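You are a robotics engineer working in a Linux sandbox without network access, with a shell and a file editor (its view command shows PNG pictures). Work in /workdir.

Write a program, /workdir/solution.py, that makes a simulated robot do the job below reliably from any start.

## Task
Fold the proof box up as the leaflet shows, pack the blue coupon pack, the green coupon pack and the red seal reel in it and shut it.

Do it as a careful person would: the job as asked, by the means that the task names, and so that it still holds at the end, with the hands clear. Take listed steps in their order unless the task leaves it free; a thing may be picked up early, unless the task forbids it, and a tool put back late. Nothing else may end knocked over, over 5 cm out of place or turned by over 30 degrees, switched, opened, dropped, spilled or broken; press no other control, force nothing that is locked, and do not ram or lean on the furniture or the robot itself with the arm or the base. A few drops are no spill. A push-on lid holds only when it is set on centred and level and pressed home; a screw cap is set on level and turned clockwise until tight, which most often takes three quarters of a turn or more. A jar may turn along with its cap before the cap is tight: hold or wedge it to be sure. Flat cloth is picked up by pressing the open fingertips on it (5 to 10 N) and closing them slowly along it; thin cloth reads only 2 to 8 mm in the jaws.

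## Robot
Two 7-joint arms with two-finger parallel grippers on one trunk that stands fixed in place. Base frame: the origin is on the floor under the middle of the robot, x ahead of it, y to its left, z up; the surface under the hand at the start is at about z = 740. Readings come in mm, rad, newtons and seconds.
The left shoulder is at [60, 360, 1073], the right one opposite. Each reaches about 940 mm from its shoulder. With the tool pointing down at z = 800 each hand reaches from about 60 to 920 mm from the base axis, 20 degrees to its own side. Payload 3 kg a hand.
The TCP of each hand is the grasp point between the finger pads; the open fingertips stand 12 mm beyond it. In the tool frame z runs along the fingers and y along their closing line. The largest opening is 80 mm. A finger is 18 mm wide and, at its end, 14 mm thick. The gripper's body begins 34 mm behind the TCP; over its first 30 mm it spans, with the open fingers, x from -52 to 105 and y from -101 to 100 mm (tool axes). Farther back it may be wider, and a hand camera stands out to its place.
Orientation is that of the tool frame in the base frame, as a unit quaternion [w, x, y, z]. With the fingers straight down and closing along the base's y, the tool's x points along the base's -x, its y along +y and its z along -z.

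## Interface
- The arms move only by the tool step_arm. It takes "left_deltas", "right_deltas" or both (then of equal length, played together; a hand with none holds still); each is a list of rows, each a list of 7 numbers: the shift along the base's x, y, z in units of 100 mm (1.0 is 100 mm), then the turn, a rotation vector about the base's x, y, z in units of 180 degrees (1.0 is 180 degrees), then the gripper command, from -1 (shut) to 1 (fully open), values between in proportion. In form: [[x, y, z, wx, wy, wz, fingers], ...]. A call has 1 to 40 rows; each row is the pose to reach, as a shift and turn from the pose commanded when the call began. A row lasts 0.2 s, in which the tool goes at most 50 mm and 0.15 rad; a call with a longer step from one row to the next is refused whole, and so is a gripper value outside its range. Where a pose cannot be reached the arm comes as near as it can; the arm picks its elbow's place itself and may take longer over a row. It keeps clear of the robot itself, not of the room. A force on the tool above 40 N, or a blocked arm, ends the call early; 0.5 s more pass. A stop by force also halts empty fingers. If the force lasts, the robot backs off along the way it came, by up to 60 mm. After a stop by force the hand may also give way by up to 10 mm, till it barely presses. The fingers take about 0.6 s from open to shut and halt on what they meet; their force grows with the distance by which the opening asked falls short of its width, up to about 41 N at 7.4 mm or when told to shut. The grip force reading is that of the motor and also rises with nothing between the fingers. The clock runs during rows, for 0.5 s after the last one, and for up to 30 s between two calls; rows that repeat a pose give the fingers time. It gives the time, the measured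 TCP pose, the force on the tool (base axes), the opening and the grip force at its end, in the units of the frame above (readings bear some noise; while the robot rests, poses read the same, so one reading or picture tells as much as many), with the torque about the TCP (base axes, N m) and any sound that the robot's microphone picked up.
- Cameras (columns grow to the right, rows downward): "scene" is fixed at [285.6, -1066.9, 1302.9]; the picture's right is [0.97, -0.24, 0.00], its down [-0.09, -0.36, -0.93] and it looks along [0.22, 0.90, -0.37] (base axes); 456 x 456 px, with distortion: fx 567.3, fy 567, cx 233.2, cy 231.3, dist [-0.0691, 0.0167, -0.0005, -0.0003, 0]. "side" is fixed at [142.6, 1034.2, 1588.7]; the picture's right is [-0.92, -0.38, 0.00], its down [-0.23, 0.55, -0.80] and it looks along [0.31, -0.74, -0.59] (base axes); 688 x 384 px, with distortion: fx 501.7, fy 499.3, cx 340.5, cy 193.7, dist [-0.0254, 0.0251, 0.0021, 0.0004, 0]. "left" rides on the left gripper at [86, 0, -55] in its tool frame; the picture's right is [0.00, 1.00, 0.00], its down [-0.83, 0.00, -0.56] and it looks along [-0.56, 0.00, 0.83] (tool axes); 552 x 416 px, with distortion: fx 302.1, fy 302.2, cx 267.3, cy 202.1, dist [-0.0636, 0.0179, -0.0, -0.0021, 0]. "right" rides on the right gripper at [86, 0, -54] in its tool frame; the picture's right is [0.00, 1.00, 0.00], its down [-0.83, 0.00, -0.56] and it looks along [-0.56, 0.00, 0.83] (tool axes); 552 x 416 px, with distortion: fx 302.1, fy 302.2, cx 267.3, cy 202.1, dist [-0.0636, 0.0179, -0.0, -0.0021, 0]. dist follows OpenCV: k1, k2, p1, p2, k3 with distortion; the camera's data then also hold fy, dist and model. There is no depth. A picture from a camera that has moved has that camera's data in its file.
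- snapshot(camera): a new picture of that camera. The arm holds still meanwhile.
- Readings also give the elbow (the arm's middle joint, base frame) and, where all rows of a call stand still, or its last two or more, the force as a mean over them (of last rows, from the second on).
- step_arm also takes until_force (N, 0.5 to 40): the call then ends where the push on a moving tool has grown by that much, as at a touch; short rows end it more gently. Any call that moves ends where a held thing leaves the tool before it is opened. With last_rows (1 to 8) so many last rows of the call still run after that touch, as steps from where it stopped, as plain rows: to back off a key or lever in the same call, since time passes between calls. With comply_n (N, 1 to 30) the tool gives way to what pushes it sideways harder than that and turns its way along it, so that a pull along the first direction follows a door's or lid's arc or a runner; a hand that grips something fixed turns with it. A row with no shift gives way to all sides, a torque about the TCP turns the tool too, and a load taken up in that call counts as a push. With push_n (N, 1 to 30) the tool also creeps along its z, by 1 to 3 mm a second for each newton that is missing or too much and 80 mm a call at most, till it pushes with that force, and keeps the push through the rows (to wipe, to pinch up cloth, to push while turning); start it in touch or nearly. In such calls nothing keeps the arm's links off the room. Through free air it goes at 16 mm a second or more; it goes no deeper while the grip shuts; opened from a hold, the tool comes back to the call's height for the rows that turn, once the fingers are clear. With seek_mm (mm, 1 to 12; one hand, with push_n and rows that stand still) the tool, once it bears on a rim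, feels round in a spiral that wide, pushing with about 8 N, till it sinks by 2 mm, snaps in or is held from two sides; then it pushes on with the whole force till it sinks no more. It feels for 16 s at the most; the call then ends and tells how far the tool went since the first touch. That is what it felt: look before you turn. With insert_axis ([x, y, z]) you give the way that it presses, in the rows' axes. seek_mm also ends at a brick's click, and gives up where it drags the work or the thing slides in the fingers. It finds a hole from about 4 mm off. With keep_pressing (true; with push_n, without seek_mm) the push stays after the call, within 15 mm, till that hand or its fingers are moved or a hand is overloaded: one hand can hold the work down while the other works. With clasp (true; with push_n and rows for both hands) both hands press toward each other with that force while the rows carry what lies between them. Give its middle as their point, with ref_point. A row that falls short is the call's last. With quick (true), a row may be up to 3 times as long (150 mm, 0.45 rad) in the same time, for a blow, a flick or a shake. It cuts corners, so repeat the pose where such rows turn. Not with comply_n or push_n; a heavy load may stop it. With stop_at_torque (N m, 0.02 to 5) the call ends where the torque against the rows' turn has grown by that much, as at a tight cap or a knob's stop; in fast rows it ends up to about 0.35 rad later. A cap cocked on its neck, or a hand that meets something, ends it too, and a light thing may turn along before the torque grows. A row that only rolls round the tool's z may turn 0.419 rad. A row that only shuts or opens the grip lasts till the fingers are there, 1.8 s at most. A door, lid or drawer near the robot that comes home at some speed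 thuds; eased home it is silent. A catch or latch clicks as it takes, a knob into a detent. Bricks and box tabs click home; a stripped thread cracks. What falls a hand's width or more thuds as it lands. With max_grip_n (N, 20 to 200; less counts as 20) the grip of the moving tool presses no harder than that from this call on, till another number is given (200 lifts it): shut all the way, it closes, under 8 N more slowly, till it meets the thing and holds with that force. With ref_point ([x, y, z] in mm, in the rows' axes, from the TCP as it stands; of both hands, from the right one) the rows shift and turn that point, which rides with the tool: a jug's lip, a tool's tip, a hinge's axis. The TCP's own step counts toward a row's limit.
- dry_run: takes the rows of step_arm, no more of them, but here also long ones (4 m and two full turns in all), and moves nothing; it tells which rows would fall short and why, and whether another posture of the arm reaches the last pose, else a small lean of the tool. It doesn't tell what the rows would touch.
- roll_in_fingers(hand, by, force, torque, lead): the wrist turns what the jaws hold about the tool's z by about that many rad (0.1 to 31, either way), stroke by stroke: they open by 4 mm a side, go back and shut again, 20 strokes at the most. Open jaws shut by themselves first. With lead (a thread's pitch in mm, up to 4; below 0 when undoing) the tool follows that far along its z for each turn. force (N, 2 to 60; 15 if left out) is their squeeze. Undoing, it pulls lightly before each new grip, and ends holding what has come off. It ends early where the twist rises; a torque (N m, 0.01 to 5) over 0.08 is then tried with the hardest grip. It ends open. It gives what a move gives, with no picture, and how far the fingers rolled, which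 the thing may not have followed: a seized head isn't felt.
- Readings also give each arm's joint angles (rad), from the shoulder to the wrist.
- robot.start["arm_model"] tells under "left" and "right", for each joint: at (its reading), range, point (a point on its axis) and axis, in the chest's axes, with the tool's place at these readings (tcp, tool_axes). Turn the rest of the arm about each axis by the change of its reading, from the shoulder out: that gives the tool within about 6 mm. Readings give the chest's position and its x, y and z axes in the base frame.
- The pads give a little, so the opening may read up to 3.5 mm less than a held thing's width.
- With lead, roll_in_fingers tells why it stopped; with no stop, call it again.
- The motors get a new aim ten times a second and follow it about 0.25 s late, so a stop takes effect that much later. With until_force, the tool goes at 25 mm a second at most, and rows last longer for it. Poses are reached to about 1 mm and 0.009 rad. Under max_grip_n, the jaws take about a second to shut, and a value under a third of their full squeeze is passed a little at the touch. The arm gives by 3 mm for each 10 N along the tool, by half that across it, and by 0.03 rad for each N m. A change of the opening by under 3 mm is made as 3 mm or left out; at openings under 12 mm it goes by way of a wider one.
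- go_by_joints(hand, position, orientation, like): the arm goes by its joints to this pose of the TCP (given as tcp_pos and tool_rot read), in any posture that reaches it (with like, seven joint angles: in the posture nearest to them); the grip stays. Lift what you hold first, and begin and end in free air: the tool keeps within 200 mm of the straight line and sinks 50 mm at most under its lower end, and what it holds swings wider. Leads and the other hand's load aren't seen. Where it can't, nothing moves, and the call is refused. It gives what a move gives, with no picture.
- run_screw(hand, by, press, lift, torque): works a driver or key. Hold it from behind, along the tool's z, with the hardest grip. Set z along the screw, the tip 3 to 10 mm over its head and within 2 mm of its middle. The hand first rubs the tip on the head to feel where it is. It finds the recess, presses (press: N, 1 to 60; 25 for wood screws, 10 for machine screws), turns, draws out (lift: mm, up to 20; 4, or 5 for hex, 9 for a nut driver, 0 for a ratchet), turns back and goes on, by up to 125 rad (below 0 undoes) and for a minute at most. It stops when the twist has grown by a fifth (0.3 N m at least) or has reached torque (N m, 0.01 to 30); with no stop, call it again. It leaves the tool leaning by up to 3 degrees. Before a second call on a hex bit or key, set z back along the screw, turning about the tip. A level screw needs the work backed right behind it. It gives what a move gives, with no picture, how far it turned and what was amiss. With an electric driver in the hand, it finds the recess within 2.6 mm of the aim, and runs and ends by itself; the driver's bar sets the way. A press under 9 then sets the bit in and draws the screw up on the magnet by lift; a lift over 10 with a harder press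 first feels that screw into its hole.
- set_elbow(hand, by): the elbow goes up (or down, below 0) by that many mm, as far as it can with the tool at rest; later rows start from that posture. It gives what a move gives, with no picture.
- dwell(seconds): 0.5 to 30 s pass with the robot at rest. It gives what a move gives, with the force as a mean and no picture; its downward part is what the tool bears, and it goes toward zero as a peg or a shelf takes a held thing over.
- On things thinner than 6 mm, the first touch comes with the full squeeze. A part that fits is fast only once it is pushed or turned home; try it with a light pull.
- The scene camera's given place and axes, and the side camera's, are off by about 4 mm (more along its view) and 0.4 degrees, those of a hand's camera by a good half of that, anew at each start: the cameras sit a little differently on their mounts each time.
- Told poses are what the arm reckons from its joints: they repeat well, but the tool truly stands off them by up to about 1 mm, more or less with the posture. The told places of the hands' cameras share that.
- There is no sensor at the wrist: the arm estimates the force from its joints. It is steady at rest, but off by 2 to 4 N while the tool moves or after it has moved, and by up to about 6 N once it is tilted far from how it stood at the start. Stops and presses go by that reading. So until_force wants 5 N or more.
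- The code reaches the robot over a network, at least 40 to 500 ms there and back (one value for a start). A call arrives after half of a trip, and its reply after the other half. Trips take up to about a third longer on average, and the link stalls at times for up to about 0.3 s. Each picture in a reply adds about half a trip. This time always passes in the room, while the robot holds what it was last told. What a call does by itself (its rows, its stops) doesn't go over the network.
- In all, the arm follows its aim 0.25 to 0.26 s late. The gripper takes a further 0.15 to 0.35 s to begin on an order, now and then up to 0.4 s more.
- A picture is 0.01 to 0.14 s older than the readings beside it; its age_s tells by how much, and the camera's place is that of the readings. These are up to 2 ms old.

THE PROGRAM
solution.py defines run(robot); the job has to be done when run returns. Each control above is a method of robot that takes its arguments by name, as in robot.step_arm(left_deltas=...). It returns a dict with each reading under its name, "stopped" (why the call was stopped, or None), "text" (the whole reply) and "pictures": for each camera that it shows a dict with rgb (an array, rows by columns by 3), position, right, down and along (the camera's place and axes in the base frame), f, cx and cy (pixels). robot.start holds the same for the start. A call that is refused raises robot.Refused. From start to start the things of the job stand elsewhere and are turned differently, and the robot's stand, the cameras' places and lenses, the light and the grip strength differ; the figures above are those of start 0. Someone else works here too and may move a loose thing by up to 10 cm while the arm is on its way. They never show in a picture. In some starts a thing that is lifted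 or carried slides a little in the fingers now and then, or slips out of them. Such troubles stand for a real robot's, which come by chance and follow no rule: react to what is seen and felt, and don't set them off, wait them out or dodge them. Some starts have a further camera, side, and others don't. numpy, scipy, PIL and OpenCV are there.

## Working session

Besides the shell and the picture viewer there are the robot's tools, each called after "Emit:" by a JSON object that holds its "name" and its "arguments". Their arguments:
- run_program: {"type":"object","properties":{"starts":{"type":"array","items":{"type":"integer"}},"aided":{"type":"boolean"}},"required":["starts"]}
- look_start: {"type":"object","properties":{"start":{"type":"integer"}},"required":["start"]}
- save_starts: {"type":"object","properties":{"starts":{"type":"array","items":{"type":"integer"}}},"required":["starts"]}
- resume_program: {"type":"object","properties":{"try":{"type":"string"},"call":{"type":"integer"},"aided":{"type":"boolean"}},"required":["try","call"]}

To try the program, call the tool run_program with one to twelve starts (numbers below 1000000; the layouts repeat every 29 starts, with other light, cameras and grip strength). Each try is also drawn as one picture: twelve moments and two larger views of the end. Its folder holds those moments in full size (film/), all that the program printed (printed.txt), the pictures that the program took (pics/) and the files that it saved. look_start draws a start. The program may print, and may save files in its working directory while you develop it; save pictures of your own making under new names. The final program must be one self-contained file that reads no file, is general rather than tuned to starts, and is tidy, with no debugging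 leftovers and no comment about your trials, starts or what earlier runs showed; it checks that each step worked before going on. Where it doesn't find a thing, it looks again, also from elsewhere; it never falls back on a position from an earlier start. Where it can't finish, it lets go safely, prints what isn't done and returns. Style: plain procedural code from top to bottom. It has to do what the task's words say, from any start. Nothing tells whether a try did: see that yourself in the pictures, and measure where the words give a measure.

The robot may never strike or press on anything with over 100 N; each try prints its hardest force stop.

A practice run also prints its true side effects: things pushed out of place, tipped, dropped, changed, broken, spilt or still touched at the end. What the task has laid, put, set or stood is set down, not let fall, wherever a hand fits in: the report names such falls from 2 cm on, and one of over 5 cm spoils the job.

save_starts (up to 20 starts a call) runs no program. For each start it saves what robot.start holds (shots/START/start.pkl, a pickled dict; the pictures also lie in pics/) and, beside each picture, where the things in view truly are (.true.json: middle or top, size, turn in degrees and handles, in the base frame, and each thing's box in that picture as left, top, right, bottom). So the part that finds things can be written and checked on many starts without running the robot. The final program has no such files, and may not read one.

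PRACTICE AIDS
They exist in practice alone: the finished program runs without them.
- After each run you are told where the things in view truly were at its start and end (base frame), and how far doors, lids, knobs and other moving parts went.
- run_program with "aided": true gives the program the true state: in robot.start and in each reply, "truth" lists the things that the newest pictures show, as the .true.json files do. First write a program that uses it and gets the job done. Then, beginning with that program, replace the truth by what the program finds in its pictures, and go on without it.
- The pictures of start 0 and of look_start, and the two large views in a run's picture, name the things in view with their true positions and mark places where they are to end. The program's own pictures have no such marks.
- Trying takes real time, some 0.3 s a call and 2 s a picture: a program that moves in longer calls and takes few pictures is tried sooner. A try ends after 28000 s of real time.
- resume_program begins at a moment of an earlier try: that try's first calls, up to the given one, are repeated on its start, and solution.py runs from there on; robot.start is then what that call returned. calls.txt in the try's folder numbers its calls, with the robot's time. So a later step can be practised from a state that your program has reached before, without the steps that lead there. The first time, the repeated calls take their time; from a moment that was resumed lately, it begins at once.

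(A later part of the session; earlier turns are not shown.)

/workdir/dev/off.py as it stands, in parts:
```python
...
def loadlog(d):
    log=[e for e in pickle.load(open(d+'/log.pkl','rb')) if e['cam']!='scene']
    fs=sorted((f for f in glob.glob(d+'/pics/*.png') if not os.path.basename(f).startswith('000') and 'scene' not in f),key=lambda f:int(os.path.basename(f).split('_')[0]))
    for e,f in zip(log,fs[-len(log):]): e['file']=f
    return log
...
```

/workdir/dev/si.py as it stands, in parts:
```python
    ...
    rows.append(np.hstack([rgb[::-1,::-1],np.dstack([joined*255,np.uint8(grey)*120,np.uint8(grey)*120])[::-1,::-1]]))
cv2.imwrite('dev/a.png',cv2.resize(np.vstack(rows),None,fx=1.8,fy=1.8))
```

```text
truly, at the end (base frame, mm): proof box middle [581.0, -107.0, 741.0], turned 0.0 degrees; blue coupon pack middle [597.0, -64.0, 753.0], turned 1.0 degrees; proof box inside top [581.0, -105.0, 743.0], turned 0.0 degrees; green coupon pack middle [610.0, -135.0, 753.0], turned -180.0 degrees; red seal reel middle [531.0, -125.0, 754.0], turned -143.0 degrees; proof box wall top middle [580.0, -191.0, 790.0], turned to 89.6 degrees (shut 90.0, open 0.0); proof box lid middle [581.0, -100.0, 789.0], turned to 92.7 degrees (shut 90.0, open 0.0); proof box lid flap middle [580.0, -182.0, 770.0], turned to 86.9 degrees (shut 90.0, open 0.0); proof box inner wall middle [580.0, -187.0, 766.0], turned to 89.5 degrees (shut 90.0, open 0.0); proof box front wall middle [580.0, -194.0, 766.0], turned to 89.4 degrees (shut 90.0, open 0.0); proof box right front ear middle [643.0, -191.0, 766.0], turned to 89.6 degrees (shut 90.0, open 0.0); proof box right lid wing middle [668.0, -104.0, 771.0], turned to 88.7 degrees (shut 90.0, open 0.0); proof box left front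 ear middle [517.0, -190.0, 766.0], turned to 89.6 degrees (shut 90.0, open 0.0); proof box right side middle [673.0, -108.0, 766.0], turned to 89.2 degrees (shut 90.0, open 0.0); proof box left lid wing middle [493.0, -102.0, 771.0], turned to 88.3 degrees (shut 90.0, open 0.0); proof box left side middle [489.0, -106.0, 766.0], turned to 89.2 degrees (shut 90.0, open 0.0)
truly, parts that move: proof box left side turns from 90 (shut) to 0 (open) degrees: 0 at the start, 0 to 144.5 on the way, 89.2 at the end; proof box left front ear turns from 90 (shut) to 0 (open) degrees: -0 at the start, -23.4 to 144.5 on the way, 89.6 at the end; proof box front wall turns from 90 (shut) to 0 (open) degrees: -0 at the start, -0 to 91.4 on the way, 89.4 at the end; proof box wall top turns from 90 (shut) to 0 (open) degrees: -0 at the start, -0 to 97.4 on the way, 89.6 at the end; proof box left back ear turns from 90 (shut) to 0 (open) degrees: 0 at the start, -23.3 to 161 on the way, 89.4 at the end; proof box inner wall turns from 90 (shut) to 0 (open) degrees: 0 at the start, 0 to 108.5 on the way, 89.5 at the end; proof box back wall turns from 90 (shut) to 0 (open) degrees: -0 at the start, -0.4 to 90.6 on the way, 87.3 at the end; proof box lid flap turns from 90 (shut) to 0 (open) degrees: 0 at the start, 0 to 120.3 on the way, 86.9 at the end
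The box is folded, packed and shut.

start 280: the program ran to its end; ended at 764 s after 465 calls; force stops 0; side effects: none; picture: runs/157_start280/film.png
truly, at the start (base frame, mm): proof box middle [505.0, -220.0, 741.0], turned -15.0 degrees; blue coupon pack middle [445.0, 232.0, 750.0], turned -139.0 degrees; proof box inside top [505.0, -218.0, 743.0], turned -15.0 degrees; green coupon pack middle [603.0, 237.0, 750.0], turned -89.0 degrees; red seal reel middle [636.0, -512.0, 751.0], turned -44.0 degrees; proof box left lid wing middle [461.0, 20.0, 741.0], turned to 0.0 degrees (shut 90.0, open 0.0); proof box inner wall middle [461.0, -379.0, 741.0], turned to 0.0 degrees (shut 90.0, open 0.0); proof box wall top middle [468.0, -353.0, 741.0], turned to -0.0 degrees (shut 90.0, open 0.0); proof box front wall middle [475.0, -327.0, 741.0], turned to -0.0 degrees (shut 90.0, open 0.0); proof box right front ear middle [586.0, -359.0, 741.0], turned to -0.0 degrees (shut 90.0, open 0.0); proof box lid middle [562.0, -11.0, 741.0], turned to 0.0 degrees (shut 90.0, open 0.0); proof box lid flap middle [589.0, 86.0, 741.0], turned to 0.0 degrees (shut 90.0, open 0.0); proof box left back ear middle [423.0, -83.0, 741.0], turned to 0.0 degrees (shut 90.0, open 0.0); proof box back wall middle [534.0, -113.0, 741.0], turned to -0.0 degrees (shut 90.0, open 0.0); proof box left front ear middle [363.0, -297.0, 741.0], turned to -0.0 degrees (shut 90.0, open 0.0); proof box right side middle [616.0, -251.0, 741.0], turned to 0.0 degrees (shut 90.0, open 0.0)
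truly, at the end (base frame, mm): proof box middle [513.0, -112.0, 741.0], turned -2.0 degrees; blue coupon pack middle [529.0, -68.0, 753.0], turned 178.0 degrees; proof box inside top [513.0, -110.0, 743.0], turned -2.0 degrees; green coupon pack middle [538.0, -139.0, 753.0], turned -3.0 degrees; red seal reel middle [459.0, -127.0, 754.0], turned -46.0 degrees; proof box wall top middle [510.0, -195.0, 790.0], turned to 87.9 degrees (shut 90.0, open 0.0); proof box lid middle [514.0, -105.0, 790.0], turned to 92.6 degrees (shut 90.0, open 0.0); proof box lid flap middle [510.0, -187.0, 770.0], turned to 87.0 degrees (shut 90.0, open 0.0); proof box inner wall middle [510.0, -191.0, 766.0], turned to 91.3 degrees (shut 90.0, open 0.0); proof box front wall middle [510.0, -199.0, 766.0], turned to 89.4 degrees (shut 90.0, open 0.0); proof box right front ear middle [573.0, -197.0, 766.0], turned to 89.6 degrees (shut 90.0, open 0.0); proof box right lid wing middle [601.0, -111.0, 771.0], turned to 88.8 degrees (shut 90.0, open 0.0); proof box right side middle [605.0, -115.0, 766.0], turned to 89.2 degrees (shut 90.0, open 0.0); proof box left front ear middle [448.0, -193.0, 766.0], turned to 89.6 degrees (shut 90.0, open 0.0); proof box left lid wing middle [426.0, -104.0, 771.0], turned to 88.1 degrees (shut 90.0, open 0.0); proof box left side middle [421.0, -108.0, 766.0], turned to 89.2 degrees (shut 90.0, open 0.0)
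truly, parts that move: proof box left lid wing turns from 90 (shut) to 0 (open) degrees: 0 at the start, 0 to 151 on the way, 88.1 at the end; proof box inner wall turns from 90 (shut) to 0 (open) degrees: 0 at the start, 0 to 108.6 on the way, 91.3 at the end; proof box wall top turns from 90 (shut) to 0 (open) degrees: -0 at the start, -0 to 97.3 on the way, 87.9 at the end; proof box front wall turns from 90 (shut) to 0 (open) degrees: -0 at the start, -0 to 91.2 on the way, 89.4 at the end; proof box right front ear turns from 90 (shut) to 0 (open) degrees: -0 at the start, -27.1 to 144.1 on the way, 89.6 at the end; proof box lid turns from 90 (shut) to 0 (open) degrees: 0 at the start, -0.1 to 92.6 on the way, 92.6 at the end; proof box lid flap turns from 90 (shut) to 0 (open) degrees: 0 at the start, 0 to 117.2 on the way, 87 at the end; proof box left back ear turns from 90 (shut) to 0 (open) degrees: 0 at the start, -20.9 to 160.9 on the way, 89.4 at the end
The box is folded, packed and shut.

start 281: the program ran to its end; ended at 830 s after 507 calls; force stops 0; side effects: none; picture: runs/157_start281/film.png
truly, at the start (base frame, mm): proof box middle [483.0, -173.0, 741.0], turned 23.0 degrees; blue coupon pack middle [548.0, 260.0, 750.0], turned 55.0 degrees; proof box inside top [483.0, -171.0, 743.0], turned 23.0 degrees; green coupon pack middle [411.0, 228.0, 750.0], turned -104.0 degrees; red seal reel middle [375.0, -402.0, 751.0], turned 28.0 degrees; proof box wall top middle [538.0, -300.0, 741.0], turned to -0.0 degrees (shut 90.0, open 0.0); proof box front wall middle [527.0, -274.0, 741.0], turned to -0.0 degrees (shut 90.0, open 0.0); proof box inner wall middle [549.0, -324.0, 741.0], turned to 0.0 degrees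 (shut 90.0, open 0.0); proof box right front ear middle [634.0, -230.0, 741.0], turned to -0.0 degrees (shut 90.0, open 0.0); leaflet middle [787.0, -212.0, 873.0], turned -83.0 degrees; proof box left front ear middle [422.0, -322.0, 741.0], turned to -0.0 degrees (shut 90.0, open 0.0); proof box right side middle [590.0, -127.0, 741.0], turned to 0.0 degrees (shut 90.0, open 0.0); proof box right lid wing middle [493.0, 71.0, 741.0], turned to 0.0 degrees (shut 90.0, open 0.0); proof box left side middle [377.0, -219.0, 741.0], turned to 0.0 degrees (shut 90.0, open 0.0); proof box lid flap middle [358.0, 119.0, 741.0], turned to 0.0 degrees (shut 90.0, open 0.0); proof box lid middle [398.0, 26.0, 741.0], turned to 0.0 degrees (shut 90.0, open 0.0)
truly, at the end (base frame, mm): proof box middle [482.0, -113.0, 741.0], turned 0.0 degrees; blue coupon pack middle [496.0, -68.0, 753.0], turned 0.0 degrees; proof box inside top [482.0, -111.0, 743.0], turned 0.0 degrees; green coupon pack middle [507.0, -141.0, 753.0], turned 0.0 degrees; red seal reel middle [428.0, -130.0, 754.0], turned 25.0 degrees; proof box wall top middle [482.0, -196.0, 790.0], turned to 89.3 degrees (shut 90.0, open 0.0); proof box lid middle [482.0, -106.0, 789.0], turned to 92.6 degrees (shut 90.0, open 0.0); proof box lid flap middle [482.0, -188.0, 770.0], turned to 86.9 degrees (shut 90.0, open 0.0); proof box inner wall middle [482.0, -192.0, 766.0], turned to 89.8 degrees (shut 90.0, open 0.0); proof box front wall middle [482.0, -200.0, 766.0], turned to 89.4 degrees (shut 90.0, open 0.0); proof box right front ear middle [544.0, -196.0, 766.0], turned to 89.6 degrees (shut 90.0, open 0.0); proof box right lid wing middle [569.0, -109.0, 771.0], turned to 89.4 degrees (shut 90.0, open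 0.0); proof box left front ear middle [419.0, -196.0, 766.0], turned to 89.6 degrees (shut 90.0, open 0.0); proof box right side middle [574.0, -113.0, 766.0], turned to 89.3 degrees (shut 90.0, open 0.0); proof box left lid wing middle [394.0, -108.0, 771.0], turned to 87.7 degrees (shut 90.0, open 0.0); proof box left side middle [390.0, -112.0, 766.0], turned to 89.2 degrees (shut 90.0, open 0.0)
truly, parts that move: proof box wall top turns from 90 (shut) to 0 (open) degrees: -0 at the start, -0 to 97.4 on the way, 89.3 at the end; proof box front wall turns from 90 (shut) to 0 (open) degrees: -0 at the start, -0 to 91.7 on the way, 89.4 at the end; proof box inner wall turns from 90 (shut) to 0 (open) degrees: 0 at the start, 0 to 108.8 on the way, 89.8 at the end; proof box right front ear turns from 90 (shut) to 0 (open) degrees: -0 at the start, -27.9 to 143.1 on the way, 89.6 at the end; proof box left front ear turns from 90 (shut) to 0 (open) degrees: -0 at the start, -19.3 to 142.5 on the way, 89.6 at the end; proof box right side turns from 90 (shut) to 0 (open) degrees: 0 at the start, 0 to 146.7 on the way, 89.3 at the end; proof box right lid wing turns from 90 (shut) to 0 (open) degrees: 0 at the start, 0 to 152.4 on the way, 89.4 at the end; proof box left side turns from 90 (shut) to 0 (open) degrees: 0 at the start, 0 to 143 on the way, 89.2 at the end
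park green coupon pack: the fingers did not get round the green coupon pack
The box is folded, packed and shut.

start 282: the program ran to its end; ended at 822 s after 489 calls; force stops 0; side effects: none; picture: runs/157_start282/film.png
truly, at the start (base frame, mm): proof box middle [426.0, -175.0, 741.0], turned -9.0 degrees; blue coupon pack middle [400.0, 258.0, 750.0], turned -104.0 degrees; proof box inside top [427.0, -173.0, 743.0], turned -9.0 degrees; green coupon pack middle [611.0, 285.0, 750.0], turned 125.0 degrees; red seal reel middle [553.0, -418.0, 751.0], turned -169.0 degrees; proof box front wall middle [410.0, -284.0, 741.0], turned to -0.0 degrees (shut 90.0, open 0.0); proof box right front ear middle [524.0, -303.0, 741.0], turned to -0.0 degrees (shut 90.0, open 0.0); proof box wall top middle [406.0, -311.0, 741.0], turned to -0.0 degrees (shut 90.0, open 0.0); proof box inner wall middle [402.0, -338.0, 741.0], turned to 0.0 degrees (shut 90.0, open 0.0); proof box right side middle [541.0, -192.0, 741.0], turned to 0.0 degrees (shut 90.0, open 0.0); proof box left front ear middle [295.0, -269.0, 741.0], turned to -0.0 degrees (shut 90.0, open 0.0); proof box left side middle [312.0, -157.0, 741.0], turned to 0.0 degrees (shut 90.0, open 0.0); proof box back wall middle [443.0, -65.0, 741.0], turned to -0.0 degrees (shut 90.0, open 0.0); proof box right back ear middle [557.0, -83.0, 741.0], turned to 0.0 degrees (shut 90.0, open 0.0); proof box lid flap middle [474.0, 139.0, 741.0], turned to 0.0 degrees (shut 90.0, open 0.0); proof box lid middle [459.0, 39.0, 741.0], turned to 0.0 degrees (shut 90.0, open 0.0)
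truly, at the end (base frame, mm): proof box middle [507.0, -108.0, 741.0], turned -1.0 degrees; blue coupon pack middle [525.0, -66.0, 753.0], turned -2.0 degrees; proof box inside top [507.0, -107.0, 743.0], turned -1.0 degrees; green coupon pack middle [536.0, -136.0, 753.0], turned 179.0 degrees; red seal reel middle [453.0, -127.0, 754.0], turned -169.0 degrees; proof box lid middle [507.0, -101.0, 790.0], turned to 92.6 degrees (shut 90.0, open 0.0); proof box left lid wing middle [420.0, -103.0, 771.0], turned to 88.5 degrees (shut 90.0, open 0.0); proof box left back ear middle [444.0, -24.0, 766.0], turned to 89.4 degrees (shut 90.0, open 0.0); proof box left side middle [415.0, -107.0, 766.0], turned to 89.2 degrees (shut 90.0, open 0.0); proof box back wall middle [508.0, -21.0, 766.0], turned to 87.3 degrees (shut 90.0, open 0.0); proof box wall top middle [506.0, -192.0, 790.0], turned to 88.9 degrees (shut 90.0, open 0.0); proof box left front ear middle [443.0, -191.0, 766.0], turned to 89.6 degrees (shut 90.0, open 0.0); proof box lid flap middle [506.0, -184.0, 770.0], turned to 87.0 degrees (shut 90.0, open 0.0); proof box right back ear middle [573.0, -26.0, 766.0], turned to 89.4 degrees (shut 90.0, open 0.0); proof box inner wall middle [506.0, -188.0, 766.0], turned to 90.3 degrees (shut 90.0, open 0.0); proof box front wall middle [506.0, -195.0, 766.0], turned to 89.4 degrees (shut 90.0, open 0.0)
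truly, parts that move: proof box front wall turns from 90 (shut) to 0 (open) degrees: -0 at the start, -0 to 90.9 on the way, 89.4 at the end; proof box right front ear turns from 90 (shut) to 0 (open) degrees: -0 at the start, -25.4 to 145.9 on the way, 89.6 at the end; proof box wall top turns from 90 (shut) to 0 (open) degrees: -0 at the start, -0 to 97 on the way, 88.9 at the end; proof box inner wall turns from 90 (shut) to 0 (open) degrees: 0 at the start, 0 to 109.3 on the way, 90.3 at the end; proof box right side turns from 90 (shut) to 0 (open) degrees: 0 at the start, 0 to 145.2 on the way, 89.2 at the end; proof box left front ear turns from 90 (shut) to 0 (open) degrees: -0 at the start, -25.7 to 144.7 on the way, 89.6 at the end; proof box left side turns from 90 (shut) to 0 (open) degrees: 0 at the start, 0 to 145.3 on the way, 89.2 at the end; proof box back wall turns from 90 (shut) to 0 (open) degrees: -0 at the start, -0.4 to 90.6 on the way, 87.3 at the end
pack green coupon pack: the green coupon pack has moved
The box is folded, packed and shut.

start 283: the program ran to its end; ended at 800 s after 455 calls; force stops 0; side effects: none; picture: runs/157_start283/film.png
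truly, at the start (base frame, mm): proof box middle [510.0, -61.0, 741.0], turned 1.0 degrees; blue coupon pack middle [429.0, 335.0, 750.0], turned 130.0 degrees; proof box inside top [510.0, -59.0, 743.0], turned 1.0 degrees; green coupon pack middle [721.0, 280.0, 750.0], turned 160.0 degrees; red seal reel middle [462.0, -420.0, 751.0], turned 150.0 degrees; proof box lid flap middle [506.0, 257.0, 741.0], turned to 0.0 degrees (shut 90.0, open 0.0); proof box lid middle [507.0, 156.0, 741.0], turned to 0.0 degrees (shut 90.0, open 0.0); proof box left lid wing middle [402.0, 157.0, 741.0], turned to 0.0 degrees (shut 90.0, open 0.0); proof box right lid wing middle [613.0, 160.0, 741.0], turned to 0.0 degrees (shut 90.0, open 0.0); proof box inner wall middle [512.0, -226.0, 741.0], turned to 0.0 degrees (shut 90.0, open 0.0); proof box wall top middle [512.0, -199.0, 741.0], turned to -0.0 degrees (shut 90.0, open 0.0); proof box back wall middle [509.0, 50.0, 741.0], turned to -0.0 degrees (shut 90.0, open 0.0); proof box front wall middle [511.0, -171.0, 741.0], turned to -0.0 degrees (shut 90.0, open 0.0); proof box left back ear middle [393.0, 48.0, 741.0], turned to 0.0 degrees (shut 90.0, open 0.0); proof box right back ear middle [624.0, 51.0, 741.0], turned to 0.0 degrees (shut 90.0, open 0.0); proof box left front ear middle [396.0, -175.0, 741.0], turned to -0.0 degrees (shut 90.0, open 0.0)
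truly, at the end (base frame, mm): proof box middle [498.0, -112.0, 741.0], turned 1.0 degrees; blue coupon pack middle [515.0, -69.0, 753.0], turned -178.0 degrees; proof box inside top [498.0, -111.0, 743.0], turned 1.0 degrees; green coupon pack middle [527.0, -138.0, 753.0], turned -179.0 degrees; red seal reel middle [445.0, -130.0, 754.0], turned 152.0 degrees; proof box wall top middle [500.0, -196.0, 790.0], turned to 90.1 degrees (shut 90.0, open 0.0); proof box lid middle [498.0, -105.0, 789.0], turned to 92.7 degrees (shut 90.0, open 0.0); proof box lid flap middle [500.0, -188.0, 770.0], turned to 86.9 degrees (shut 90.0, open 0.0); proof box inner wall middle [500.0, -192.0, 766.0], turned to 89.1 degrees (shut 90.0, open 0.0); proof box front wall middle [500.0, -199.0, 766.0], turned to 89.4 degrees (shut 90.0, open 0.0); proof box right front ear middle [562.0, -195.0, 766.0], turned to 89.6 degrees (shut 90.0, open 0.0); proof box right lid wing middle [586.0, -107.0, 771.0], turned to 88.9 degrees (shut 90.0, open 0.0); proof box left front ear middle [437.0, -197.0, 766.0], turned to 89.6 degrees (shut 90.0, open 0.0); proof box right side middle [590.0, -111.0, 766.0], turned to 89.2 degrees (shut 90.0, open 0.0); proof box left lid wing middle [411.0, -110.0, 771.0], turned to 88.7 degrees (shut 90.0, open 0.0); proof box left side middle [407.0, -114.0, 766.0], turned to 89.2 degrees (shut 90.0, open 0.0)
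truly, parts that move: proof box lid flap turns from 90 (shut) to 0 (open) degrees: 0 at the start, 0 to 117.6 on the way, 86.9 at the end; proof box lid turns from 90 (shut) to 0 (open) degrees: 0 at the start, -0.2 to 92.7 on the way, 92.7 at the end; proof box left lid wing turns from 90 (shut) to 0 (open) degrees: 0 at the start, 0 to 151.7 on the way, 88.7 at the end; proof box right lid wing turns from 90 (shut) to 0 (open) degrees: 0 at the start, 0 to 151.9 on the way, 88.9 at the end; proof box inner wall turns from 90 (shut) to 0 (open) degrees: 0 at the start, 0 to 104 on the way, 89.1 at the end; proof box wall top turns from 90 (shut) to 0 (open) degrees: -0 at the start, -0 to 97.1 on the way, 90.1 at the end; proof box back wall turns from 90 (shut) to 0 (open) degrees: -0 at the start, -0.5 to 90.7 on the way, 87.4 at the end; proof box front wall turns from 90 (shut) to 0 (open) degrees: -0 at the start, -0 to 91.2 on the way, 89.4 at the end
The box is folded, packed and shut.
```

```bash
cd /workdir; cat > dev/trays.py <<'E'
# last overhead picture of each try that shows all three colours, next to the first and last film frame
import sys,glob,os,cv2,numpy as np
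tiles=[]
for d in sorted(glob.glob(f'runs/{int(sys.argv[1]):03d}_*')):
    fs=sorted(glob.glob(d+'/pics/*.png'),key=lambda f:int(os.path.basename(f).split('_')[0]))
    best=None
    for f in fs[::-1][:30]:
        im=cv2.imread(f); h=cv2.cvtColor(im,cv2.COLOR_BGR2HSV).astype(int); s=(h[...,1]>110)&(h[...,2]>40)
        n=[(s&m).sum() for m in ((h[...,0]<5)|(h[...,0]>172),(h[...,0]>55)&(h[...,0]<88),(h[...,0]>100)&(h[...,0]<125))]
        if min(n)>500 and n[0]>1500: best=im[::-1,::-1]; break
    if best is None: best=np.zeros((416,552,3),np.uint8)
    film=sorted(glob.glob(d+'/film/*')); row=[]
    for im in (cv2.imread(film[0]),best,cv2.imread(film[11])):
        im=np.clip(im*min(2.0,125/max(1,np.median(im))),0,255).astype(np.uint8); row.append(cv2.resize(im,(int(im.shape[1]*210/im.shape[0]),210),interpolation=cv2.INTER_AREA))
    t=np.hstack(row); t=cv2.resize(t,(700,210)); cv2.putText(t,d.split('start')[1],(4,18),0,0.6,(0,255,255),2); tiles.append(t)
while len(tiles)%3: tiles.append(tiles[0]*0)
cv2.imwrite('dev/a.png',np.vstack([np.hstack(tiles[i:i+3]) for i in range(0,len(tiles),3)]))
E
python3 dev/trays.py 157
```

```text
(no output)
```

View /workdir/dev/a.png

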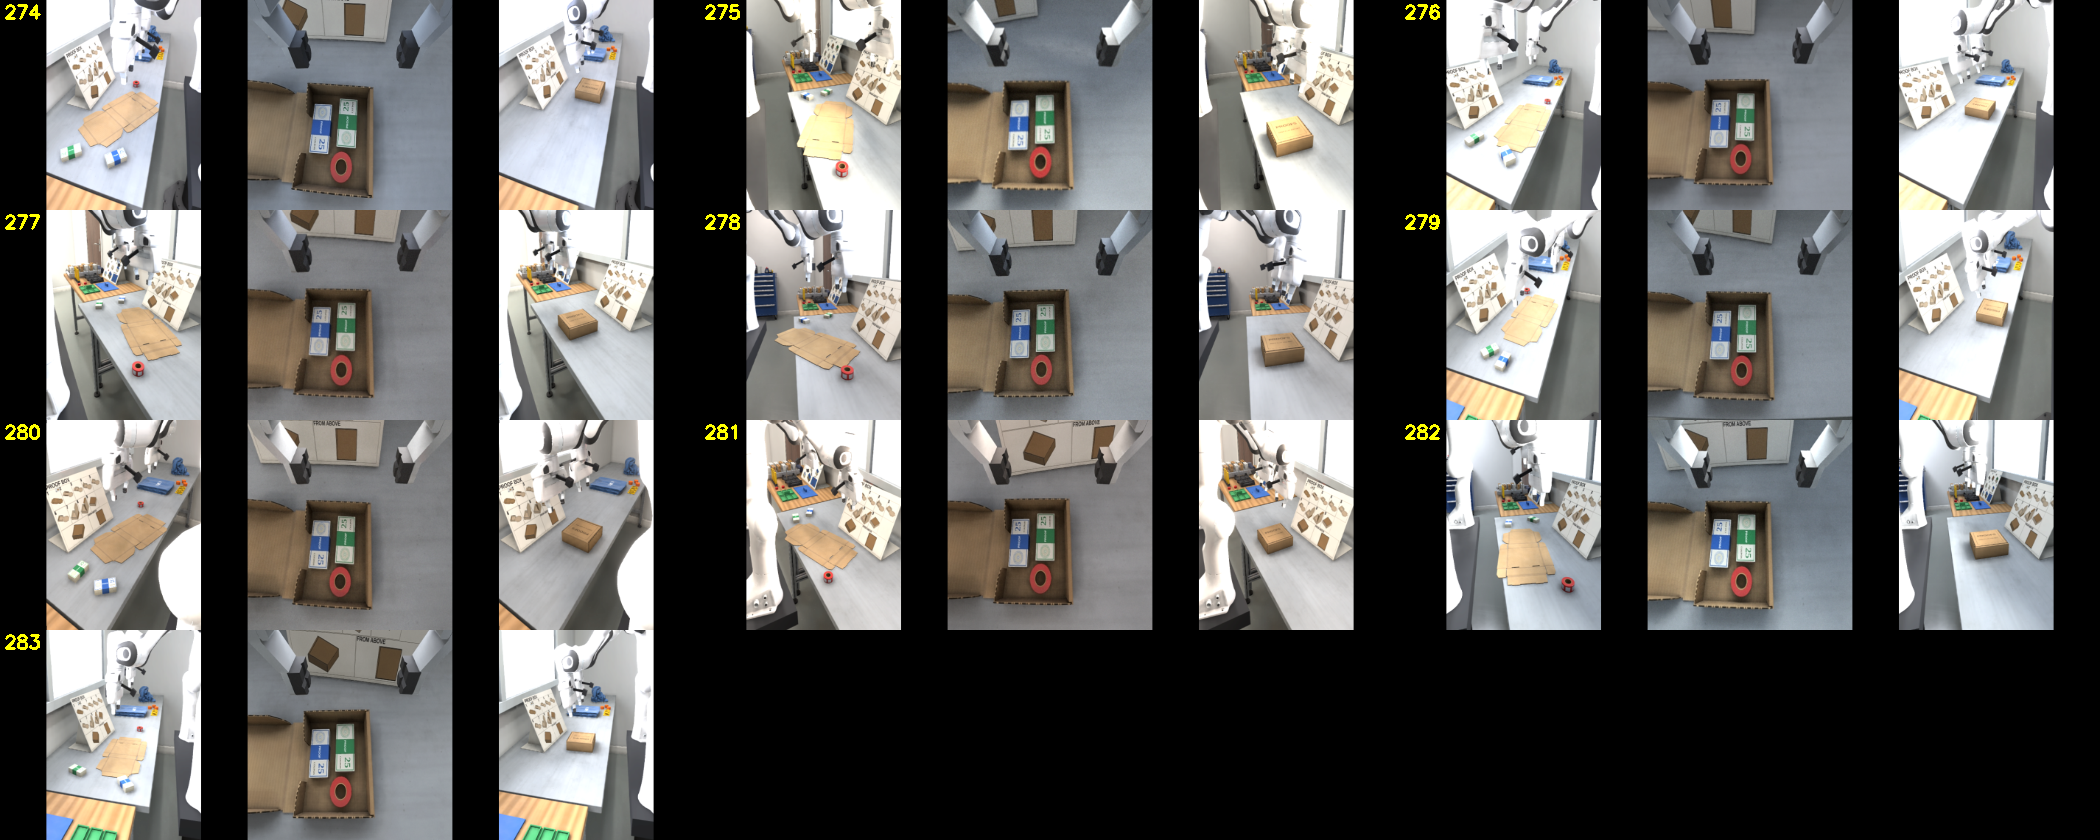

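```bash
cd /workdir && cmp solution.py final_v5.py && echo same && wc -l solution.py && python3 -m py_compile solution.py && echo compiles && grep -nE "open\(|imwrite|imread|np\.load|pickle|truth|\.save" solution.py; grep -nE "^(import|from) " solution.py; ls -la --time-style=full-iso solution.py
```

```text
same
1586 solution.py
compiles
8:import re
9:from contextlib import suppress
10:from types import SimpleNamespace
12:import cv2
13:import numpy as np
14:from scipy.optimize import least_squares
15:from scipy.spatial.transform import Rotation
-rw-r--r-- 1 agent agent 70666 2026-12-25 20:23:20.871532665 +0000 solution.py
```

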